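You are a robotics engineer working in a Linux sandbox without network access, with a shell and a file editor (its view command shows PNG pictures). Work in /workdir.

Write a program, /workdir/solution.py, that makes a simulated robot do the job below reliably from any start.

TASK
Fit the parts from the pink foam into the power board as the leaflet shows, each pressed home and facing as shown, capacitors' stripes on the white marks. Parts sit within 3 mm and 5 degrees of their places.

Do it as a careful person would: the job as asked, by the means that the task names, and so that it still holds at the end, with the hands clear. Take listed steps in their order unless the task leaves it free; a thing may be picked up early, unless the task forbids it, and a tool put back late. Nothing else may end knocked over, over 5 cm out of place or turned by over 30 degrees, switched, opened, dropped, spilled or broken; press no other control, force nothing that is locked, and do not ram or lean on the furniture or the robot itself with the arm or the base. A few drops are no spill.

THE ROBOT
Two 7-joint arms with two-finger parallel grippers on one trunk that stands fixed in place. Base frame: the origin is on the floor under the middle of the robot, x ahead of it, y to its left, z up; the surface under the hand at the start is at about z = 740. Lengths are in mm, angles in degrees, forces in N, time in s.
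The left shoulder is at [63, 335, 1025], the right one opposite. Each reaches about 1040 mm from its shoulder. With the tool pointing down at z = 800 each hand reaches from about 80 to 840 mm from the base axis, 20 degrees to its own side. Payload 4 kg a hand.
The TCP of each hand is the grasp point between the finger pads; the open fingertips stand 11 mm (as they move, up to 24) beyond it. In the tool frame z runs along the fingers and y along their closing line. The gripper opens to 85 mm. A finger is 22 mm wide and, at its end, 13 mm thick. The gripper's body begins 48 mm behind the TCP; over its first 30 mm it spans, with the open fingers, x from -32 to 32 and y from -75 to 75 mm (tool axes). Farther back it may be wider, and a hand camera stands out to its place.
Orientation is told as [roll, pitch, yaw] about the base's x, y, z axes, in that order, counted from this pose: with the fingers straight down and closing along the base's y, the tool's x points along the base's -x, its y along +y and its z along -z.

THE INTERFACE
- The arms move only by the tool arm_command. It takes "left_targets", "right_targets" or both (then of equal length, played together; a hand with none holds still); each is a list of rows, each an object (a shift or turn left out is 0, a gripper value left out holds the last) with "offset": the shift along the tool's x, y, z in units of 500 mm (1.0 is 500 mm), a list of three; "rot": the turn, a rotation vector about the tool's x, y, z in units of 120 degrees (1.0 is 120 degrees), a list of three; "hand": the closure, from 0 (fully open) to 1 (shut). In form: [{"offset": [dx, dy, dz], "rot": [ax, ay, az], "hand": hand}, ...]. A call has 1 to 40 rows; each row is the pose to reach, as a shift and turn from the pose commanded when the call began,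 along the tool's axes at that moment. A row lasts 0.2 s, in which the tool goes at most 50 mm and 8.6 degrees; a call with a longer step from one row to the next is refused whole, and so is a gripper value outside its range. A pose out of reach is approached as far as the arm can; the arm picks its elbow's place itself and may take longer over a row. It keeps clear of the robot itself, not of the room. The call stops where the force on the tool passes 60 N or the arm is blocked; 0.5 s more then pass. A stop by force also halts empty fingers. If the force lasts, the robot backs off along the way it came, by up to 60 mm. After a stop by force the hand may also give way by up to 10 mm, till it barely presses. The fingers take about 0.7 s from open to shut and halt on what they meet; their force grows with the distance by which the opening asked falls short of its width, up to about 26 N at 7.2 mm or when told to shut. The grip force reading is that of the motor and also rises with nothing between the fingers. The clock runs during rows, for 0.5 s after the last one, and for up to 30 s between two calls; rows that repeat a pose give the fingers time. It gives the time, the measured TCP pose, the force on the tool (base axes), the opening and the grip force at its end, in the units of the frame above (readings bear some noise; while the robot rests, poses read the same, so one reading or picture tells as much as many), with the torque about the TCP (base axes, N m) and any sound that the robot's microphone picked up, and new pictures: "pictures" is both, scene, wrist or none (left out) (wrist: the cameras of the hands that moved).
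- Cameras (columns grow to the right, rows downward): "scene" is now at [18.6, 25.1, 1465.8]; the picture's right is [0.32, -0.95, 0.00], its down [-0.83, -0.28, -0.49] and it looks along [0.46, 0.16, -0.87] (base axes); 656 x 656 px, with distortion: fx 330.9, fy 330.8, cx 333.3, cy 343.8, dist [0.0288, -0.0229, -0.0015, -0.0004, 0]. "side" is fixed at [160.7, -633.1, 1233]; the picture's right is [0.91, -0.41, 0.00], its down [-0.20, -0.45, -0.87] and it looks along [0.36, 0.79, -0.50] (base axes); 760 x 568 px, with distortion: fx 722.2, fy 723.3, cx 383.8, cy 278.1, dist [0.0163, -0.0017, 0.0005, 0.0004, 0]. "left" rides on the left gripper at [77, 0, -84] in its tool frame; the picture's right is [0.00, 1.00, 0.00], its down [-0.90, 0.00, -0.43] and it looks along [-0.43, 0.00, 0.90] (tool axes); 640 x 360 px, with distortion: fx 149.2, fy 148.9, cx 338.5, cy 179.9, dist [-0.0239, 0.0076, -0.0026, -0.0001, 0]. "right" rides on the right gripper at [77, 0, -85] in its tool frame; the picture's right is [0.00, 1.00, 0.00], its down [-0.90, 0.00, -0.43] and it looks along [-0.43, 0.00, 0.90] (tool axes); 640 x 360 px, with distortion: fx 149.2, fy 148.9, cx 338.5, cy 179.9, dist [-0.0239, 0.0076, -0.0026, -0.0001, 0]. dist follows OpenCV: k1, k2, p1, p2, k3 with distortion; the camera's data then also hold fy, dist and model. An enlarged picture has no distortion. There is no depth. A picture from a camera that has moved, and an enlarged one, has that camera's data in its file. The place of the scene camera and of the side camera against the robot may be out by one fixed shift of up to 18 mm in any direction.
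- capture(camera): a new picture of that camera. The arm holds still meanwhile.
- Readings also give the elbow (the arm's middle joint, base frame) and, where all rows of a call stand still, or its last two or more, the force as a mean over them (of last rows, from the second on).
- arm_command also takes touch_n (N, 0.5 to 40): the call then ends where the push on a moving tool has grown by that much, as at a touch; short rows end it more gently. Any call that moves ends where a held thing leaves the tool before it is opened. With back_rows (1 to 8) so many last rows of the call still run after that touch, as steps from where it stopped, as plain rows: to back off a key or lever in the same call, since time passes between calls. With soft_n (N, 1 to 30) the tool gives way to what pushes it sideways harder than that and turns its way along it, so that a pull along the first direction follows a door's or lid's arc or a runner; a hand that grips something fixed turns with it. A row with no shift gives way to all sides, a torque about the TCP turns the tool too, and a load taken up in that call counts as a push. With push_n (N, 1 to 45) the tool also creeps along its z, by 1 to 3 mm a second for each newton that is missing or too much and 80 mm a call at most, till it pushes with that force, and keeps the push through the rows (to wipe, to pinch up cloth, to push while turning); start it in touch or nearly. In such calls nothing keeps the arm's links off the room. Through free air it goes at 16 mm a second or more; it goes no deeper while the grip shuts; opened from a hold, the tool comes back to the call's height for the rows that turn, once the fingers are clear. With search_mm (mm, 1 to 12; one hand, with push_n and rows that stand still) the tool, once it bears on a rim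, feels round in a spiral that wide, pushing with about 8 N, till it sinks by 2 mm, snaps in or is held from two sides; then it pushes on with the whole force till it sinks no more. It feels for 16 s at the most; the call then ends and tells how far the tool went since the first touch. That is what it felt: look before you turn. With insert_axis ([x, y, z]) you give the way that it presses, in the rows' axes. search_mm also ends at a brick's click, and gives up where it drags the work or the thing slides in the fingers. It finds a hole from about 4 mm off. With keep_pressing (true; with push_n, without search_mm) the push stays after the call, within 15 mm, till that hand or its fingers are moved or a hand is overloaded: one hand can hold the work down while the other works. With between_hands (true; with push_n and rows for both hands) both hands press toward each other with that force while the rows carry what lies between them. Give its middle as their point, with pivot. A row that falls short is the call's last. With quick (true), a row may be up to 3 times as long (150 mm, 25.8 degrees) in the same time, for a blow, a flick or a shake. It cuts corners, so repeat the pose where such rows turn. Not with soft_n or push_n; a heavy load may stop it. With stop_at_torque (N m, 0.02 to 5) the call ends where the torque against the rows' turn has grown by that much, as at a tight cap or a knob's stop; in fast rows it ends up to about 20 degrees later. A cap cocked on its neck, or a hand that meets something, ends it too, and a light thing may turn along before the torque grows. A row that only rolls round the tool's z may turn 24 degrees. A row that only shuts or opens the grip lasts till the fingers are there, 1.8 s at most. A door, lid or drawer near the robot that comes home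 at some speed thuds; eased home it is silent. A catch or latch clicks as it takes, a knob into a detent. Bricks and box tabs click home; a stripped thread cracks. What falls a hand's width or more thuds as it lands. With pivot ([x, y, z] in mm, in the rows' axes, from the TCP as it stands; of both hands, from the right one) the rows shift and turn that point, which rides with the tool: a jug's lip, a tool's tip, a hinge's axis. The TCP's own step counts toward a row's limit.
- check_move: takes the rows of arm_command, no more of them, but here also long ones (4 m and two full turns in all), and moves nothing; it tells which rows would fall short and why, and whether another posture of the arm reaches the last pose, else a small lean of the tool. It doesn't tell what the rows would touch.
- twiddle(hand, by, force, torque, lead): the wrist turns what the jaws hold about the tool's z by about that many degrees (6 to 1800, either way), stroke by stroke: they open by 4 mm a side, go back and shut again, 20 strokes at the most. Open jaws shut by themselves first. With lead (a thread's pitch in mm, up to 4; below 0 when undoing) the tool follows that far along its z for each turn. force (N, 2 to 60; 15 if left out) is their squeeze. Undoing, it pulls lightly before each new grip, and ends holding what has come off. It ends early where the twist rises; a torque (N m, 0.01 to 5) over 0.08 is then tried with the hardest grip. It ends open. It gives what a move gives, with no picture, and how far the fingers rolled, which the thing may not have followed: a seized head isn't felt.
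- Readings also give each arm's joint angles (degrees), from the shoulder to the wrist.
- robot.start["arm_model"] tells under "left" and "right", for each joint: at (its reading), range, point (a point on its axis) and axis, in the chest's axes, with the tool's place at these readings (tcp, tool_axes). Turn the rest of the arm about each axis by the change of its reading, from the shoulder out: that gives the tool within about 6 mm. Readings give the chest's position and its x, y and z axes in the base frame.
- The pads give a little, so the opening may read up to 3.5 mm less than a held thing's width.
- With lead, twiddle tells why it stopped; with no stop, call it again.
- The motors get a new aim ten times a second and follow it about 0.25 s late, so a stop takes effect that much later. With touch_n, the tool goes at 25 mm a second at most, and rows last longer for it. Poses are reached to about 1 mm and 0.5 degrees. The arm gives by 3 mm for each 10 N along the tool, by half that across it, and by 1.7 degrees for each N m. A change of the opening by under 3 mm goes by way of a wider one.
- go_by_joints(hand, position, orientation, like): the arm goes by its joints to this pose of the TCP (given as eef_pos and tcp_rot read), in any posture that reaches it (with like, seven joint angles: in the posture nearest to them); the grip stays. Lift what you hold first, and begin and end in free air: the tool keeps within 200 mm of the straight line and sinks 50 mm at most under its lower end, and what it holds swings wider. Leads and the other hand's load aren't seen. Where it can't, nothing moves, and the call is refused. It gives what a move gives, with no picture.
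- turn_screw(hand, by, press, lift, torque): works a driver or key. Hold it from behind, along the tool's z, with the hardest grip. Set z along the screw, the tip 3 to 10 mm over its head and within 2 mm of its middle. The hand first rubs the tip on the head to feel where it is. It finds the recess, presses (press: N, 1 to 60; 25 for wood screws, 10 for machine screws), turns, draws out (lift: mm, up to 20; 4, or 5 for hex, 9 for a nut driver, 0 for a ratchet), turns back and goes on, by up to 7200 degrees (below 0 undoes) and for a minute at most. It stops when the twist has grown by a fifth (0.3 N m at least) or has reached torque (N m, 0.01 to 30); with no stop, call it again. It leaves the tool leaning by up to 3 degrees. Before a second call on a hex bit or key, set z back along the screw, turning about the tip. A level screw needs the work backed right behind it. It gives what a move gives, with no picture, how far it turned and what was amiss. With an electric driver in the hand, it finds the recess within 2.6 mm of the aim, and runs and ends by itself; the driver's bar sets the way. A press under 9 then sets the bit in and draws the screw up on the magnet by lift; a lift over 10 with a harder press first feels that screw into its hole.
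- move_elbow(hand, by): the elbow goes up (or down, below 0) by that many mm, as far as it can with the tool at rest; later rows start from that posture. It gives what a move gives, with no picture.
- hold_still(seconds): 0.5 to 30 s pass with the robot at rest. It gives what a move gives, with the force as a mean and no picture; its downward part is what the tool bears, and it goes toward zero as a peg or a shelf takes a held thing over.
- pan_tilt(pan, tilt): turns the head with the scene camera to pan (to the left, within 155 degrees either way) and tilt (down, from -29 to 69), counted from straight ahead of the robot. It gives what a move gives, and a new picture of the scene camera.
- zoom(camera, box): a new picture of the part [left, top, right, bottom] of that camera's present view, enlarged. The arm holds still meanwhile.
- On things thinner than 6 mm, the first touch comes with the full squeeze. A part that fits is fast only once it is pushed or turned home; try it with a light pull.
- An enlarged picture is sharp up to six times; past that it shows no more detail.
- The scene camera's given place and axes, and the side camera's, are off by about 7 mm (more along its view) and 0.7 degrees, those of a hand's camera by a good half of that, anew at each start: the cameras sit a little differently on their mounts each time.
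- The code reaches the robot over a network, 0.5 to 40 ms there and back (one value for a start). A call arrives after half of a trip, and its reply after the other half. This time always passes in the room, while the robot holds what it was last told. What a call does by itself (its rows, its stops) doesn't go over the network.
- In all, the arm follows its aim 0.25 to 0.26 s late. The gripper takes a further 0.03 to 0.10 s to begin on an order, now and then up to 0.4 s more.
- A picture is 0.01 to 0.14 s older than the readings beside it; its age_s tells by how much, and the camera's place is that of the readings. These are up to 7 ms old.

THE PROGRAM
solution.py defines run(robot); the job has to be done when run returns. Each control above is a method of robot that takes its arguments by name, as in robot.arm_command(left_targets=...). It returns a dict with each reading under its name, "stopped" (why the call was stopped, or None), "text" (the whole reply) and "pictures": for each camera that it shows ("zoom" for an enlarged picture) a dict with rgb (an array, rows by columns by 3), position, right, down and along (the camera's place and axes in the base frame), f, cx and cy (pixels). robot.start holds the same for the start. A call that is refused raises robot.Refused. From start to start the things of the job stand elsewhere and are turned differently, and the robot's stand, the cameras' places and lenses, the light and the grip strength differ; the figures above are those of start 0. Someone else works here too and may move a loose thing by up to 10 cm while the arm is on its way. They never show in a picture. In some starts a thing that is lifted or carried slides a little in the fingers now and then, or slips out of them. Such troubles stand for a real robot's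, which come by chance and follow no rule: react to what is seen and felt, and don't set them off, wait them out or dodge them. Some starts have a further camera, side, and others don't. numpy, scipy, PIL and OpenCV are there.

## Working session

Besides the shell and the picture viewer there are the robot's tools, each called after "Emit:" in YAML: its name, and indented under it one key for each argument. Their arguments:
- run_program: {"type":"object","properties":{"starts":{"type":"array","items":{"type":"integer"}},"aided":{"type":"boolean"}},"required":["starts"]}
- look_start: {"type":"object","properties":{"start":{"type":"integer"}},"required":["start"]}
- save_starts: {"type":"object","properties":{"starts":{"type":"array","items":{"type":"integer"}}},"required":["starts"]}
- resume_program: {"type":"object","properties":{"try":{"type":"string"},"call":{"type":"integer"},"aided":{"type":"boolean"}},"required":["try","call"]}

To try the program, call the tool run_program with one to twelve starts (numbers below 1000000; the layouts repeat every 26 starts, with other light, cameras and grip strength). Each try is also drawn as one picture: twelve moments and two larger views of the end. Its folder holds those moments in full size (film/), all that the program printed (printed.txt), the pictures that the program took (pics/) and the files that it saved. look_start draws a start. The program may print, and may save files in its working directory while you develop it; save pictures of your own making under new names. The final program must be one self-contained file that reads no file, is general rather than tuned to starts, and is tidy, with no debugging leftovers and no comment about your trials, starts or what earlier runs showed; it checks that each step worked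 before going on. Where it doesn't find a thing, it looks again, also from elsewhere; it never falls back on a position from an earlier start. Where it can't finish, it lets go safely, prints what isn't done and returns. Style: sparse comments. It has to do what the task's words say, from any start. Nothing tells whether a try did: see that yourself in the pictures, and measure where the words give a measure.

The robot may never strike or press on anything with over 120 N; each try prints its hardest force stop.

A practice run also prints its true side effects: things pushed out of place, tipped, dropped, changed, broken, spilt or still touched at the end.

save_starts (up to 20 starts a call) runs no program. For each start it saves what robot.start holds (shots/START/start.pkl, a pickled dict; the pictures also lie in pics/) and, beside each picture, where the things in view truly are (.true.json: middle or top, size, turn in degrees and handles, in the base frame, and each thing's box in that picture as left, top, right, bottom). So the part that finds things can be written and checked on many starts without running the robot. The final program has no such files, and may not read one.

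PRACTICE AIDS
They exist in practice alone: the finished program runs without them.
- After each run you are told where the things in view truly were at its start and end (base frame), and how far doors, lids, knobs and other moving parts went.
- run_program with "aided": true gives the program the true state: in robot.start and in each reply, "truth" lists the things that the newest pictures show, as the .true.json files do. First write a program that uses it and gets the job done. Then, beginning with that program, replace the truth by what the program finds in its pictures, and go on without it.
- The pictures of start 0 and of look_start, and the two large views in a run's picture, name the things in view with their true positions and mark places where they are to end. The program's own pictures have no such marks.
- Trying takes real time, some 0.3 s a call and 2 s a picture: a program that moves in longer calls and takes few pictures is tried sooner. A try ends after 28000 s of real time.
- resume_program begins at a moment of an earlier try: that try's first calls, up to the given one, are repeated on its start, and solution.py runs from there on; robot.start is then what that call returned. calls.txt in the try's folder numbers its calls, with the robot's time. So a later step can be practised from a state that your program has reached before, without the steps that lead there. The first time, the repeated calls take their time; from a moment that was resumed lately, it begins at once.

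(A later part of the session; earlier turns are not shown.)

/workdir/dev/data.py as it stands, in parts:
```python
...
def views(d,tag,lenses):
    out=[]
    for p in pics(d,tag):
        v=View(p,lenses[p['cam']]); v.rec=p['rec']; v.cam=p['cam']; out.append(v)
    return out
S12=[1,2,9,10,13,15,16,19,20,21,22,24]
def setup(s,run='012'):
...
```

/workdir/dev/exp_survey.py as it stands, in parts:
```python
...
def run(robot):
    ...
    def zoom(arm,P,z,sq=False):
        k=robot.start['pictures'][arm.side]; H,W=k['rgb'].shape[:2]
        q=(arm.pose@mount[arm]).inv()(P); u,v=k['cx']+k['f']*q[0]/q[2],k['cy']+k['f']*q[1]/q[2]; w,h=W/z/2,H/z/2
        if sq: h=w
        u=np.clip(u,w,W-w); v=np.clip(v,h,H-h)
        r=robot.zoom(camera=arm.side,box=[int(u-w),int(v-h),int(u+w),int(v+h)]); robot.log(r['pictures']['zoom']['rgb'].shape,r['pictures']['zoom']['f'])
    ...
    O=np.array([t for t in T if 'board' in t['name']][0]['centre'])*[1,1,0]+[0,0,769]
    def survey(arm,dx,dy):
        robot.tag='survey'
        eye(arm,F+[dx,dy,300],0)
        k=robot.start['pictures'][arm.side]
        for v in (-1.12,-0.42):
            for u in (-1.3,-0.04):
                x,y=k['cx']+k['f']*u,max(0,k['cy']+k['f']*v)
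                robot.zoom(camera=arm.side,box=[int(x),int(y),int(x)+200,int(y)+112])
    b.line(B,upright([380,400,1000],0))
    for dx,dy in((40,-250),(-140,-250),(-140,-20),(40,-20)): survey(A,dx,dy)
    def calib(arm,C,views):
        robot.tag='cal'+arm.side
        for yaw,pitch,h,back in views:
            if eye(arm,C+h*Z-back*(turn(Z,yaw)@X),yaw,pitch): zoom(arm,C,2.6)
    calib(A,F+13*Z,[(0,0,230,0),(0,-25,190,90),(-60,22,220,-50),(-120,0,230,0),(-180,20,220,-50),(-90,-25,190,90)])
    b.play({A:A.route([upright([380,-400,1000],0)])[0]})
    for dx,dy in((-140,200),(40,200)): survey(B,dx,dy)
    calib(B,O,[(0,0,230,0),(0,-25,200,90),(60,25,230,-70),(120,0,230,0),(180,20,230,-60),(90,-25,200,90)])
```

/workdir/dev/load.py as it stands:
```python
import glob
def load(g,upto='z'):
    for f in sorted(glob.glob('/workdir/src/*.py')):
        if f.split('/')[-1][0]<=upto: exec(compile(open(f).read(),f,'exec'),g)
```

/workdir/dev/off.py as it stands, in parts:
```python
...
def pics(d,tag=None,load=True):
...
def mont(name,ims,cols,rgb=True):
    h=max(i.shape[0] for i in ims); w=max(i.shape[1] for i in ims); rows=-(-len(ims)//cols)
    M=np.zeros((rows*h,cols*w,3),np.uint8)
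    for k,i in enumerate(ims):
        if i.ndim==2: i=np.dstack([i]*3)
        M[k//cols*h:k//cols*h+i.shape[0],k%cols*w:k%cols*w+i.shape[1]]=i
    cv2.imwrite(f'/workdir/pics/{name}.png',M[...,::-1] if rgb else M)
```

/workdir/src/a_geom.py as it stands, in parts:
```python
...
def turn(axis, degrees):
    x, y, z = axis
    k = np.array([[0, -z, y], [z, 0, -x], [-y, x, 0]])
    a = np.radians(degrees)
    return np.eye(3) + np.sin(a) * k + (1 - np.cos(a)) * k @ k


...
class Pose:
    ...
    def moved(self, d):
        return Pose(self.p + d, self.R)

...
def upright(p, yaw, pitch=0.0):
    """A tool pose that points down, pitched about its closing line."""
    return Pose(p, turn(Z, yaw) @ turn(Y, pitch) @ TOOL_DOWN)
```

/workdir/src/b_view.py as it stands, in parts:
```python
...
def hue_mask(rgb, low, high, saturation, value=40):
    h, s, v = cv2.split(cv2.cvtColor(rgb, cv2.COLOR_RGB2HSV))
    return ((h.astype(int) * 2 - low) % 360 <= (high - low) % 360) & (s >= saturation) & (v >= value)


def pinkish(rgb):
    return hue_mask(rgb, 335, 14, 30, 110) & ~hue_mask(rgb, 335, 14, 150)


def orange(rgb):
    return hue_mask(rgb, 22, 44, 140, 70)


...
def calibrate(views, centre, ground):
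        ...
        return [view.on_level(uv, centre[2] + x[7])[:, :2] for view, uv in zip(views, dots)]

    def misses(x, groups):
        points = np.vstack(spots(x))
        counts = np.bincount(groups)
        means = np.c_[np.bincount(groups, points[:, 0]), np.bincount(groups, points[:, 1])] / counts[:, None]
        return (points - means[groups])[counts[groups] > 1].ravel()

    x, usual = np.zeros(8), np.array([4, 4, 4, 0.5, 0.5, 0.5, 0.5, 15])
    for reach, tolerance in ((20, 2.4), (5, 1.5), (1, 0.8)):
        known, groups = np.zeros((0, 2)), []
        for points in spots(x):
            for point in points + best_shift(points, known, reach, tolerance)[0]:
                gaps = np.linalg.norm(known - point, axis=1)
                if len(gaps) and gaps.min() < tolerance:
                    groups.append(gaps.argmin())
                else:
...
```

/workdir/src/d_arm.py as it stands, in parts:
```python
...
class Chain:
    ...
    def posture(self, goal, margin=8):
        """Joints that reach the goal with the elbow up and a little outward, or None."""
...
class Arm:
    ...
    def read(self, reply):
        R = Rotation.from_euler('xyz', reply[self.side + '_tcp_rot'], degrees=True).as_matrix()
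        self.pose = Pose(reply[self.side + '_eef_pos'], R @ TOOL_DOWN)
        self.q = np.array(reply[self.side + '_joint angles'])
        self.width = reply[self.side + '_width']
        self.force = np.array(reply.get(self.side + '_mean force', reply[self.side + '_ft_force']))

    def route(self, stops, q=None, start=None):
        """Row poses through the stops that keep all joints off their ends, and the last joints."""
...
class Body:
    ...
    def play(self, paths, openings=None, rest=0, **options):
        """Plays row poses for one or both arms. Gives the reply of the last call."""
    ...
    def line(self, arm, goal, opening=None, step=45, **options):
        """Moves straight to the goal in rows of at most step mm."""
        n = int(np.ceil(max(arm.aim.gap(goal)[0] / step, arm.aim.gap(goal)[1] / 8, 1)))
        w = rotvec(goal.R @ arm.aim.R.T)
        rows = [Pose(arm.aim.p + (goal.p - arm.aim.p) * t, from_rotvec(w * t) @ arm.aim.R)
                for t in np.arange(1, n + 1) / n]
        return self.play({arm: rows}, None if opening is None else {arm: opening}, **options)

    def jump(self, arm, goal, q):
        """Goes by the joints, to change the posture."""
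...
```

```bash
cd /workdir && sed -i 's/0.5, 0.5, 0.5, 0.5, 15/0.5, 0.5, 0.5, 0.2, 15/' src/b_view.py
python - <<'E'
s=open('dev/exp_survey.py').read()
a=s.index("    def survey(arm")
s=s[:a]+'''    b.line(B,upright([380,400,1000],0))
    st=int(__import__('os').getcwd().split('start')[-1])
    P={10:dict(T1=(234,-228,762),HSs=(469,4,765),HS=(303,73,748),C1=(513,-272,755),LF=(501,-151,749),T2=(226,87,751),DC=(512,-344,745),AC=(361,-285,745),C2=(353,-129,765)),
       20:dict(T2=(526,-73,762)),1:dict(T1=(455,-407,762),AC=(531,-140,747),LF=(272,-174,749),T2=(487,23,751)),13:dict(DC=(527,-99,758))}[st]
    for name,p in P.items():
        robot.tag=name; p=np.array(p,float)
        for yaw,pitch,h,back in((0,0,160,0),(0,-25,100,170),(-90,-25,100,170),(-180,-25,100,170),(-270,-25,100,170)):
            if yaw==-180 and p[0]>F[0]+60: h,back,pitch=150,110,-10
            e=p+h*Z-back*(turn(Z,yaw)@X); t=upright([0,0,0],yaw,pitch); t.p=e-t.R@mount[A].p
            q=A.chain.posture(t)
            if q is None: robot.log('skip',name,yaw); continue
            b.line(A,A.aim.moved(50*Z)); rows,_=A.route([t.moved(50*Z),t])
            if rows is None:
                q=A.chain.posture(t.moved(60*Z))
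                if q is None: continue
                b.jump(A,t.moved(60*Z),q); b.line(A,t,rest=1)
            else: b.play({A:rows},rest=1)
            zoom(A,p,5.9)
'''
open('solution.py','w').write(s)
E
```

```text
(no output)
```

Emit:
run_program:
  starts: [10,20,1]
  aided: true

```text
start 10: the program ran to its end; ended at 222 s after 128 calls; force stops 0; side effects: sk blower was pushed out of place; picture: runs/013_start10/film.png
truly, at the start (base frame, mm): bare power board middle [348.0, 244.0, 755.0], turned 0.0 degrees; mains connector middle [361.0, -285.0, 745.0], turned 163.0 degrees; output connector middle [512.0, -344.0, 745.0], turned -169.0 degrees; mains capacitor middle [525.0, 25.0, 745.0], turned 55.0 degrees; mains capacitor middle [269.0, -36.0, 759.0], turned 152.0 degrees; film capacitor middle [242.0, -115.0, 744.0], turned 20.0 degrees; relay middle [353.0, -82.0, 760.0], turned 78.0 degrees; rectifier middle [393.0, -95.0, 760.0], turned -90.0 degrees; electrolytic capacitor middle [249.0, -166.0, 746.0], turned 142.0 degrees; electrolytic capacitor middle [516.0, 92.0, 747.0], turned 39.0 degrees; electrolytic capacitor middle [353.0, -129.0, 764.0], turned 115.0 degrees; electrolytic capacitor middle [346.0, 58.0, 748.0], turned 107.0 degrees; electrolytic capacitor middle [301.0, -291.0, 748.0], turned -30.0 degrees; line choke middle [501.0, -151.0, 749.0], turned 96.0 degrees; line choke middle [535.0, -183.0, 749.0], turned -73.0 degrees; standby transformer middle [226.0, 87.0, 751.0], turned 29.0 degrees
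truly, at the end (base frame, mm): bare power board middle [348.0, 244.0, 755.0], turned 0.0 degrees; mains connector middle [361.0, -285.0, 745.0], turned 163.0 degrees; output connector middle [512.0, -344.0, 745.0], turned -169.0 degrees; mains capacitor middle [525.0, 25.0, 745.0], turned 55.0 degrees; mains capacitor middle [269.0, -36.0, 759.0], turned 152.0 degrees; film capacitor middle [242.0, -115.0, 744.0], turned 20.0 degrees; relay middle [353.0, -82.0, 760.0], turned 78.0 degrees; rectifier middle [393.0, -95.0, 760.0], turned -90.0 degrees; electrolytic capacitor middle [249.0, -166.0, 746.0], turned 142.0 degrees; electrolytic capacitor middle [516.0, 92.0, 747.0], turned 39.0 degrees; electrolytic capacitor middle [353.0, -129.0, 764.0], turned 115.0 degrees; electrolytic capacitor middle [346.0, 58.0, 748.0], turned 107.0 degrees; electrolytic capacitor middle [301.0, -291.0, 748.0], turned -30.0 degrees; line choke middle [501.0, -151.0, 749.0], turned 96.0 degrees; line choke middle [535.0, -183.0, 749.0], turned -73.0 degrees; standby transformer middle [226.0, 87.0, 751.0], turned 29.0 degrees

start 20: the program ran to its end; ended at 22 s after 16 calls; force stops 0; side effects: none; picture: runs/013_start20/film.png
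truly, at the start (base frame, mm): bare power board middle [414.0, 175.0, 755.0], turned -88.0 degrees; mains connector middle [515.0, -327.0, 745.0], turned 42.0 degrees; output connector middle [307.0, -266.0, 745.0], turned -170.0 degrees; mains capacitor middle [594.0, -181.0, 745.0], turned -144.0 degrees; mains capacitor middle [402.0, -24.0, 749.0], turned 166.0 degrees; film capacitor middle [573.0, -131.0, 744.0], turned -163.0 degrees; relay middle [598.0, 1.0, 747.0], turned -118.0 degrees; rectifier middle [444.0, -145.0, 760.0], turned -89.0 degrees; electrolytic capacitor middle [278.0, -55.0, 746.0], turned 146.0 degrees; electrolytic capacitor middle [615.0, 171.0, 746.0], turned -114.0 degrees; electrolytic capacitor middle [590.0, -46.0, 748.0], turned -1.0 degrees; electrolytic capacitor middle [329.0, -8.0, 748.0], turned -95.0 degrees; electrolytic capacitor middle [355.0, -6.0, 748.0], turned 179.0 degrees; line choke middle [288.0, -330.0, 749.0], turned -27.0 degrees; line choke middle [554.0, -312.0, 749.0], turned 124.0 degrees; standby transformer middle [526.0, -73.0, 760.0], turned 152.0 degrees
truly, at the end (base frame, mm): bare power board middle [414.0, 175.0, 755.0], turned -88.0 degrees; mains connector middle [515.0, -327.0, 745.0], turned 42.0 degrees; output connector middle [307.0, -266.0, 745.0], turned -170.0 degrees; mains capacitor middle [594.0, -181.0, 745.0], turned -144.0 degrees; mains capacitor middle [402.0, -24.0, 749.0], turned 166.0 degrees; film capacitor middle [573.0, -131.0, 744.0], turned -163.0 degrees; relay middle [598.0, 1.0, 747.0], turned -118.0 degrees; rectifier middle [444.0, -145.0, 760.0], turned -89.0 degrees; electrolytic capacitor middle [278.0, -55.0, 746.0], turned 146.0 degrees; electrolytic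 capacitor middle [615.0, 171.0, 746.0], turned -114.0 degrees; electrolytic capacitor middle [590.0, -46.0, 748.0], turned -1.0 degrees; electrolytic capacitor middle [329.0, -8.0, 748.0], turned -95.0 degrees; electrolytic capacitor middle [355.0, -6.0, 748.0], turned 179.0 degrees; line choke middle [288.0, -330.0, 749.0], turned -27.0 degrees; line choke middle [554.0, -312.0, 749.0], turned 124.0 degrees; standby transformer middle [526.0, -73.0, 760.0], turned 152.0 degrees

start 1: the program ran to its end; ended at 96 s after 55 calls; force stops 0; side effects: none; picture: runs/013_start1/film.png
truly, at the start (base frame, mm): bare power board middle [507.0, 209.0, 755.0], turned 87.0 degrees; mains connector middle [531.0, -140.0, 747.0], turned -141.0 degrees; output connector middle [288.0, 83.0, 745.0], turned 129.0 degrees; mains capacitor middle [553.0, -2.0, 745.0], turned 128.0 degrees; mains capacitor middle [278.0, -294.0, 745.0], turned 75.0 degrees; film capacitor middle [358.0, -359.0, 744.0], turned 148.0 degrees; relay middle [464.0, -358.0, 747.0], turned 160.0 degrees; rectifier middle [443.0, -145.0, 760.0], turned -90.0 degrees; electrolytic capacitor middle [264.0, -256.0, 747.0], turned 136.0 degrees; electrolytic capacitor middle [281.0, -77.0, 746.0], turned 62.0 degrees; electrolytic capacitor middle [557.0, -122.0, 748.0], turned 92.0 degrees; electrolytic capacitor middle [290.0, -202.0, 748.0], turned -89.0 degrees; electrolytic capacitor middle [347.0, 90.0, 748.0], turned 46.0 degrees; line choke middle [600.0, -218.0, 749.0], turned -38.0 degrees; line choke middle [272.0, -174.0, 749.0], turned 154.0 degrees; standby transformer middle [487.0, 23.0, 751.0], turned 56.0 degrees
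truly, at the end (base frame, mm): bare power board middle [507.0, 209.0, 755.0], turned 87.0 degrees; mains connector middle [531.0, -140.0, 747.0], turned -141.0 degrees; output connector middle [288.0, 83.0, 745.0], turned 129.0 degrees; mains capacitor middle [553.0, -2.0, 745.0], turned 128.0 degrees; mains capacitor middle [278.0, -294.0, 745.0], turned 75.0 degrees; film capacitor middle [358.0, -359.0, 744.0], turned 148.0 degrees; relay middle [464.0, -358.0, 747.0], turned 160.0 degrees; rectifier middle [443.0, -145.0, 760.0], turned -90.0 degrees; electrolytic capacitor middle [264.0, -256.0, 747.0], turned 136.0 degrees; electrolytic capacitor middle [281.0, -77.0, 746.0], turned 62.0 degrees; electrolytic capacitor middle [557.0, -122.0, 748.0], turned 92.0 degrees; electrolytic capacitor middle [290.0, -202.0, 748.0], turned -89.0 degrees; electrolytic capacitor middle [347.0, 90.0, 748.0], turned 46.0 degrees; line choke middle [600.0, -218.0, 749.0], turned -38.0 degrees; line choke middle [272.0, -174.0, 749.0], turned 154.0 degrees; standby transformer middle [487.0, 23.0, 751.0], turned 56.0 degrees
```

```bash
cd /workdir/dev && python - <<'E'
from off import *
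P=pics('013_start10')+pics('013_start20')+pics('013_start1')
print([(i,p['rec']['tag']) for i,p in enumerate(P)])
sel=[p for p in P if p['rec']['tag'] in('T1','T2')]
mont('a',[p['rgb'][29:329,170:470] if p['rec']['tag']=='T1' else cv2.resize(p['rgb'][79:279,220:420],(300,300),interpolation=cv2.INTER_CUBIC) for p in sel],6)
sel=[p for p in P if p['rec']['tag'] in('HSs','HS','LF','C1','DC','AC','C2')]
k={'HSs':140,'HS':140,'C1':140,'LF':95,'DC':80,'AC':70,'C2':95}
mont('b',[cv2.resize(p['rgb'][179-k[p['rec']['tag']]:179+k[p['rec']['tag']],320-k[p['rec']['tag']]:320+k[p['rec']['tag']]],(250,250),interpolation=cv2.INTER_CUBIC) for p in sel],8)
E
```

```text
[(0, 'T1'), (1, 'T1'), (2, 'T1'), (3, 'HSs'), (4, 'HSs'), (5, 'HSs'), (6, 'HSs'), (7, 'HSs'), (8, 'HS'), (9, 'HS'), (10, 'HS'), (11, 'HS'), (12, 'HS'), (13, 'C1'), (14, 'C1'), (15, 'C1'), (16, 'C1'), (17, 'LF'), (18, 'LF'), (19, 'LF'), (20, 'LF'), (21, 'LF'), (22, 'T2'), (23, 'T2'), (24, 'T2'), (25, 'T2'), (26, 'T2'), (27, 'DC'), (28, 'DC'), (29, 'DC'), (30, 'DC'), (31, 'AC'), (32, 'AC'), (33, 'AC'), (34, 'AC'), (35, 'C2'), (36, 'C2'), (37, 'C2'), (38, 'C2'), (39, 'T2'), (40, 'T2'), (41, 'T2'), (42, 'T2'), (43, 'T2'), (44, 'T1'), (45, 'T1'), (46, 'T1'), (47, 'T1'), (48, 'AC'), (49, 'AC'), (50, 'AC'), (51, 'AC'), (52, 'AC'), (53, 'LF'), (54, 'LF'), (55, 'LF'), (56, 'T2'), (57, 'T2'), (58, 'T2'), (59, 'T2')]
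```

View /workdir/pics/a.png

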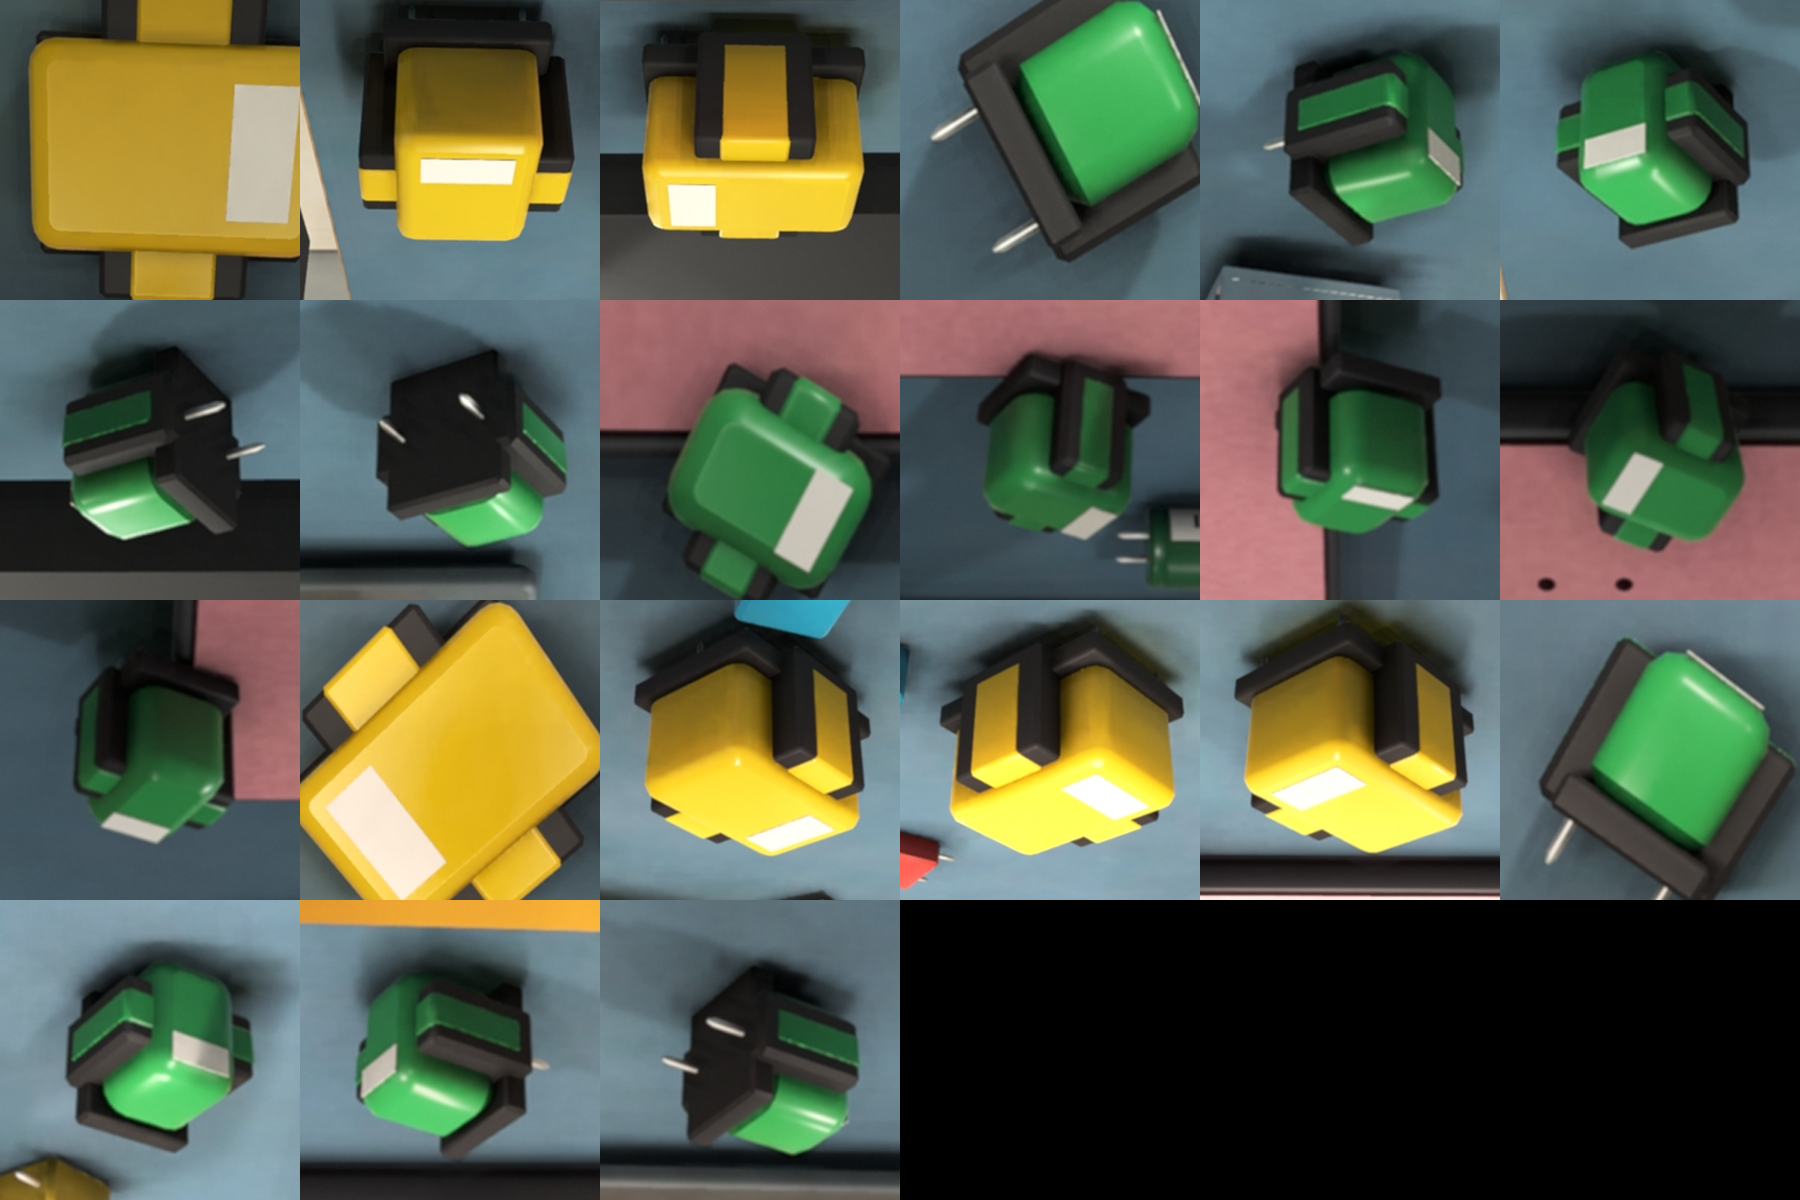

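View /workdir/pics/b.png

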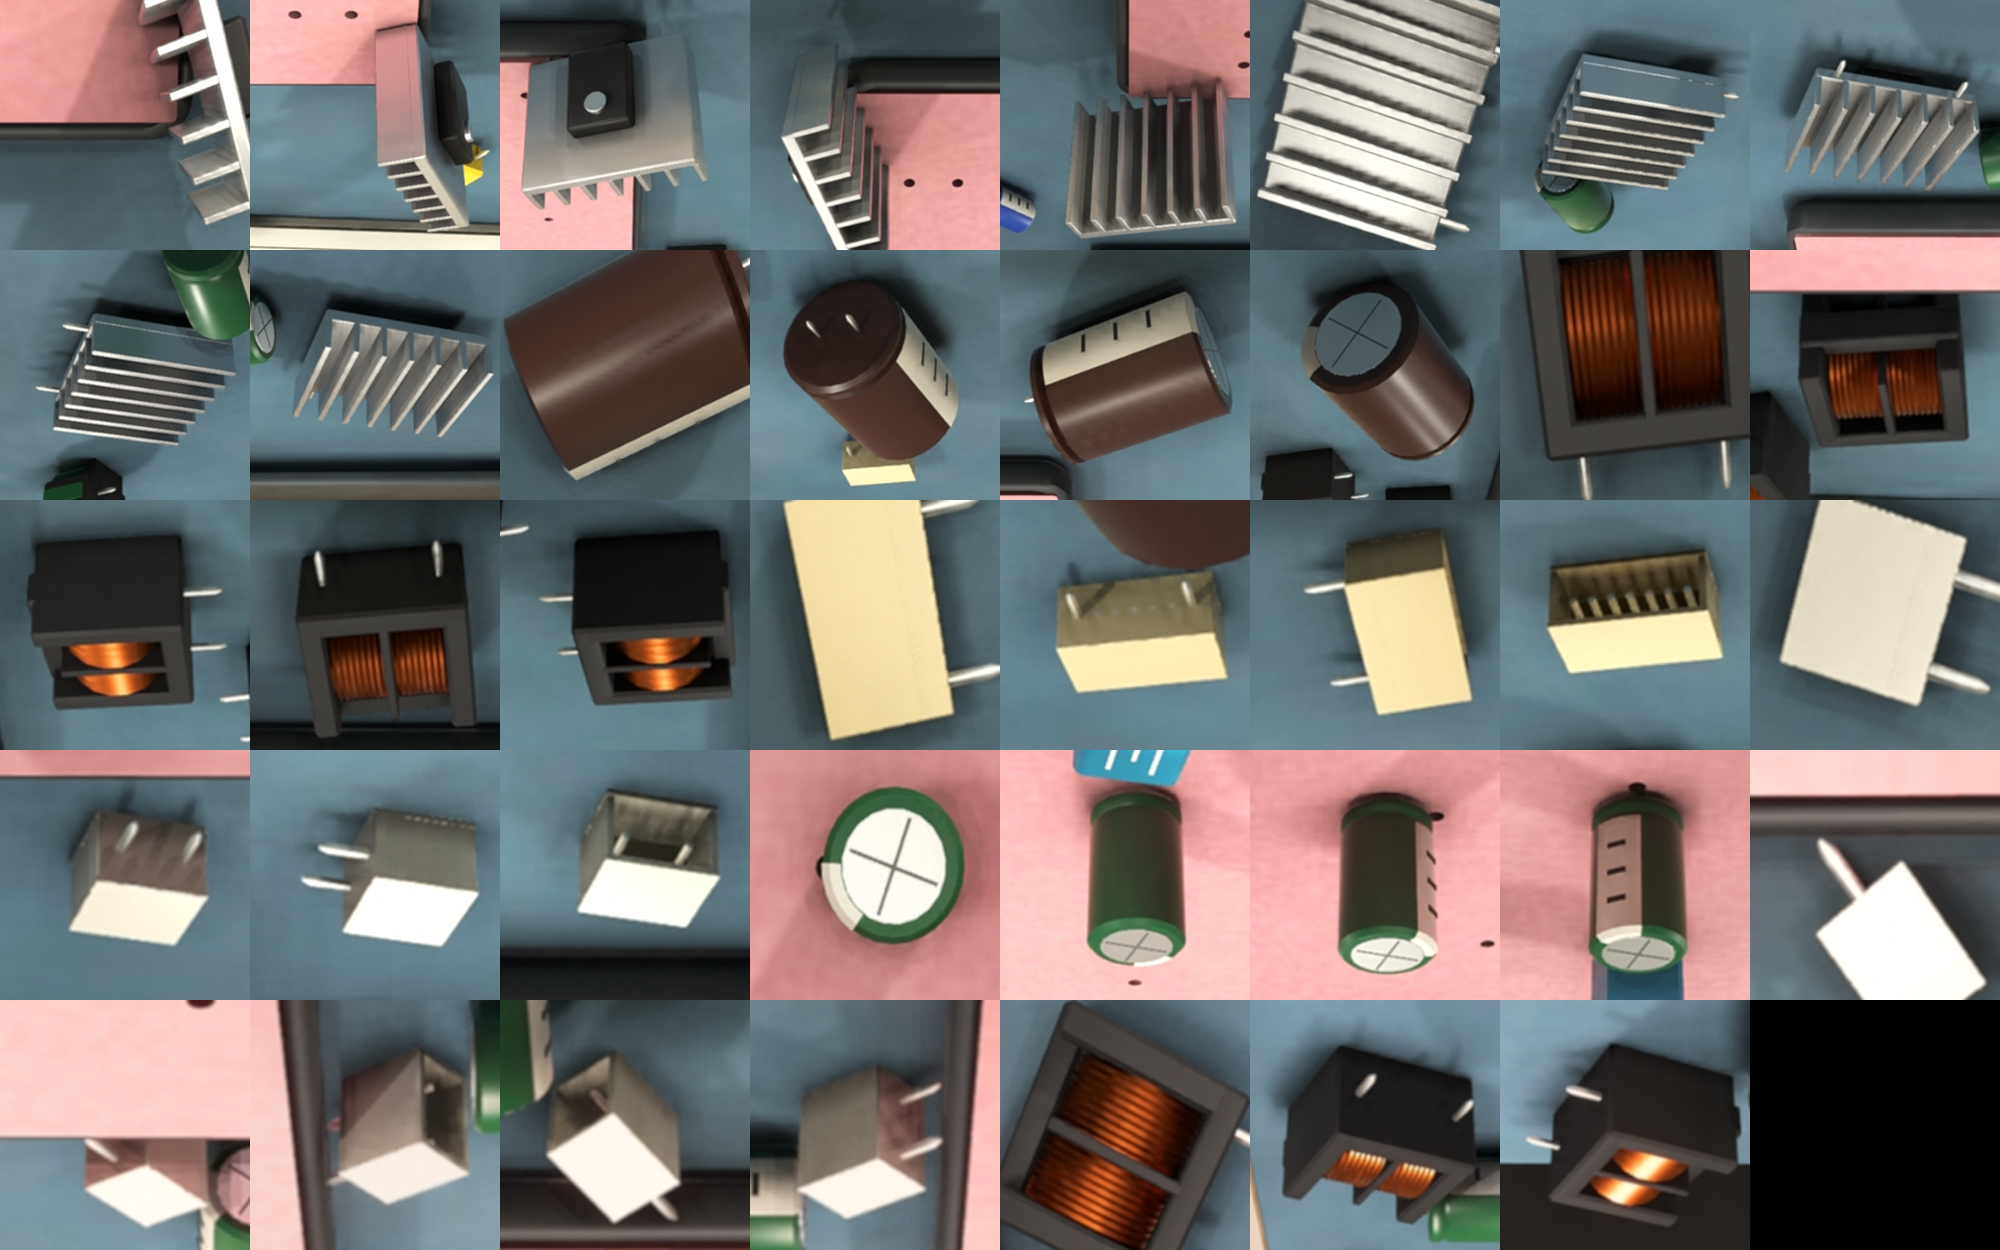

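```bash
cd /workdir/dev
cat > t4.py <<'E'
from data import *
for s in S12:
    d,T,L,F,O=setup(s); V=views(d,'survey',L); o=''
    for c in L:
        px=np.vstack([v.rgb[::4,::4].reshape(-1,3) for v in V if v.cam==c])[None]
        for m in (hue_mask(px,180,225,40,30),pinkish(px),orange(px)):
            q=px[m].astype(float); r=np.median(q/q[:,1:2],0); o+=' | %.2f %.2f G%3d'%(r[0],r[2],np.median(q[:,1]))
    print('%2d'%s,o)
E
python t4.py
```

```text
 1  | 0.78 1.13 G115 | 1.30 1.02 G181 | 1.49 0.28 G138 | 0.82 1.08 G127 | 1.36 0.98 G185 | 1.35 0.30 G151
 2  | 0.81 1.13 G 90 | 1.53 1.03 G142 | 1.59 0.30 G108 | 0.79 1.12 G 82 | 1.54 1.02 G123 | 1.34 0.31 G102
 9  | 0.80 1.12 G 90 | 1.53 1.02 G139 | 1.55 0.27 G120 | 0.76 1.11 G 94 | 1.48 1.02 G142 | 1.29 0.31 G102
10  | 0.79 1.11 G 99 | 1.48 1.01 G149 | 1.55 0.29 G107 | 0.79 1.08 G100 | 1.50 0.99 G148 | 1.31 0.30 G125
13  | 0.77 1.08 G105 | 1.42 0.99 G165 | 1.45 0.28 G149 | 0.78 1.06 G 96 | 1.46 0.97 G147 | 1.37 0.28 G121
15  | 0.82 1.08 G112 | 1.52 0.99 G167 | 1.55 0.30 G142 | 0.82 1.07 G 81 | 1.56 0.98 G120 | 1.43 0.28 G119
16  | 0.81 1.08 G 93 | 1.52 0.99 G138 | 1.57 0.29 G124 | 0.83 1.07 G 91 | 1.57 0.98 G140 | 1.36 0.30 G118
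19  | 0.77 1.07 G 91 | 1.41 0.97 G157 | 1.50 0.25 G117 | 0.78 1.03 G 95 | 1.46 0.94 G144 | 1.31 0.27 G128
20  | 0.78 1.11 G 88 | 1.50 1.01 G143 | 1.54 0.30 G112 | 0.78 1.12 G 83 | 1.51 1.03 G128 | 1.33 0.31 G110
21  | 0.75 1.17 G 86 | 1.45 1.06 G134 | 1.50 0.29 G 96 | 0.74 1.16 G 88 | 1.46 1.06 G131 | 1.48 0.29 G 94
22  | 0.80 1.17 G 95 | 1.43 1.05 G164 | 1.57 0.29 G116 | 0.76 1.15 G111 | 1.40 1.05 G163 | 1.47 0.29 G126
24  | 0.79 1.12 G101 | 1.47 1.02 G157 | 1.52 0.29 G133 | 0.74 1.15 G 93 | 1.43 1.05 G140 | 1.42 0.28 G133
```

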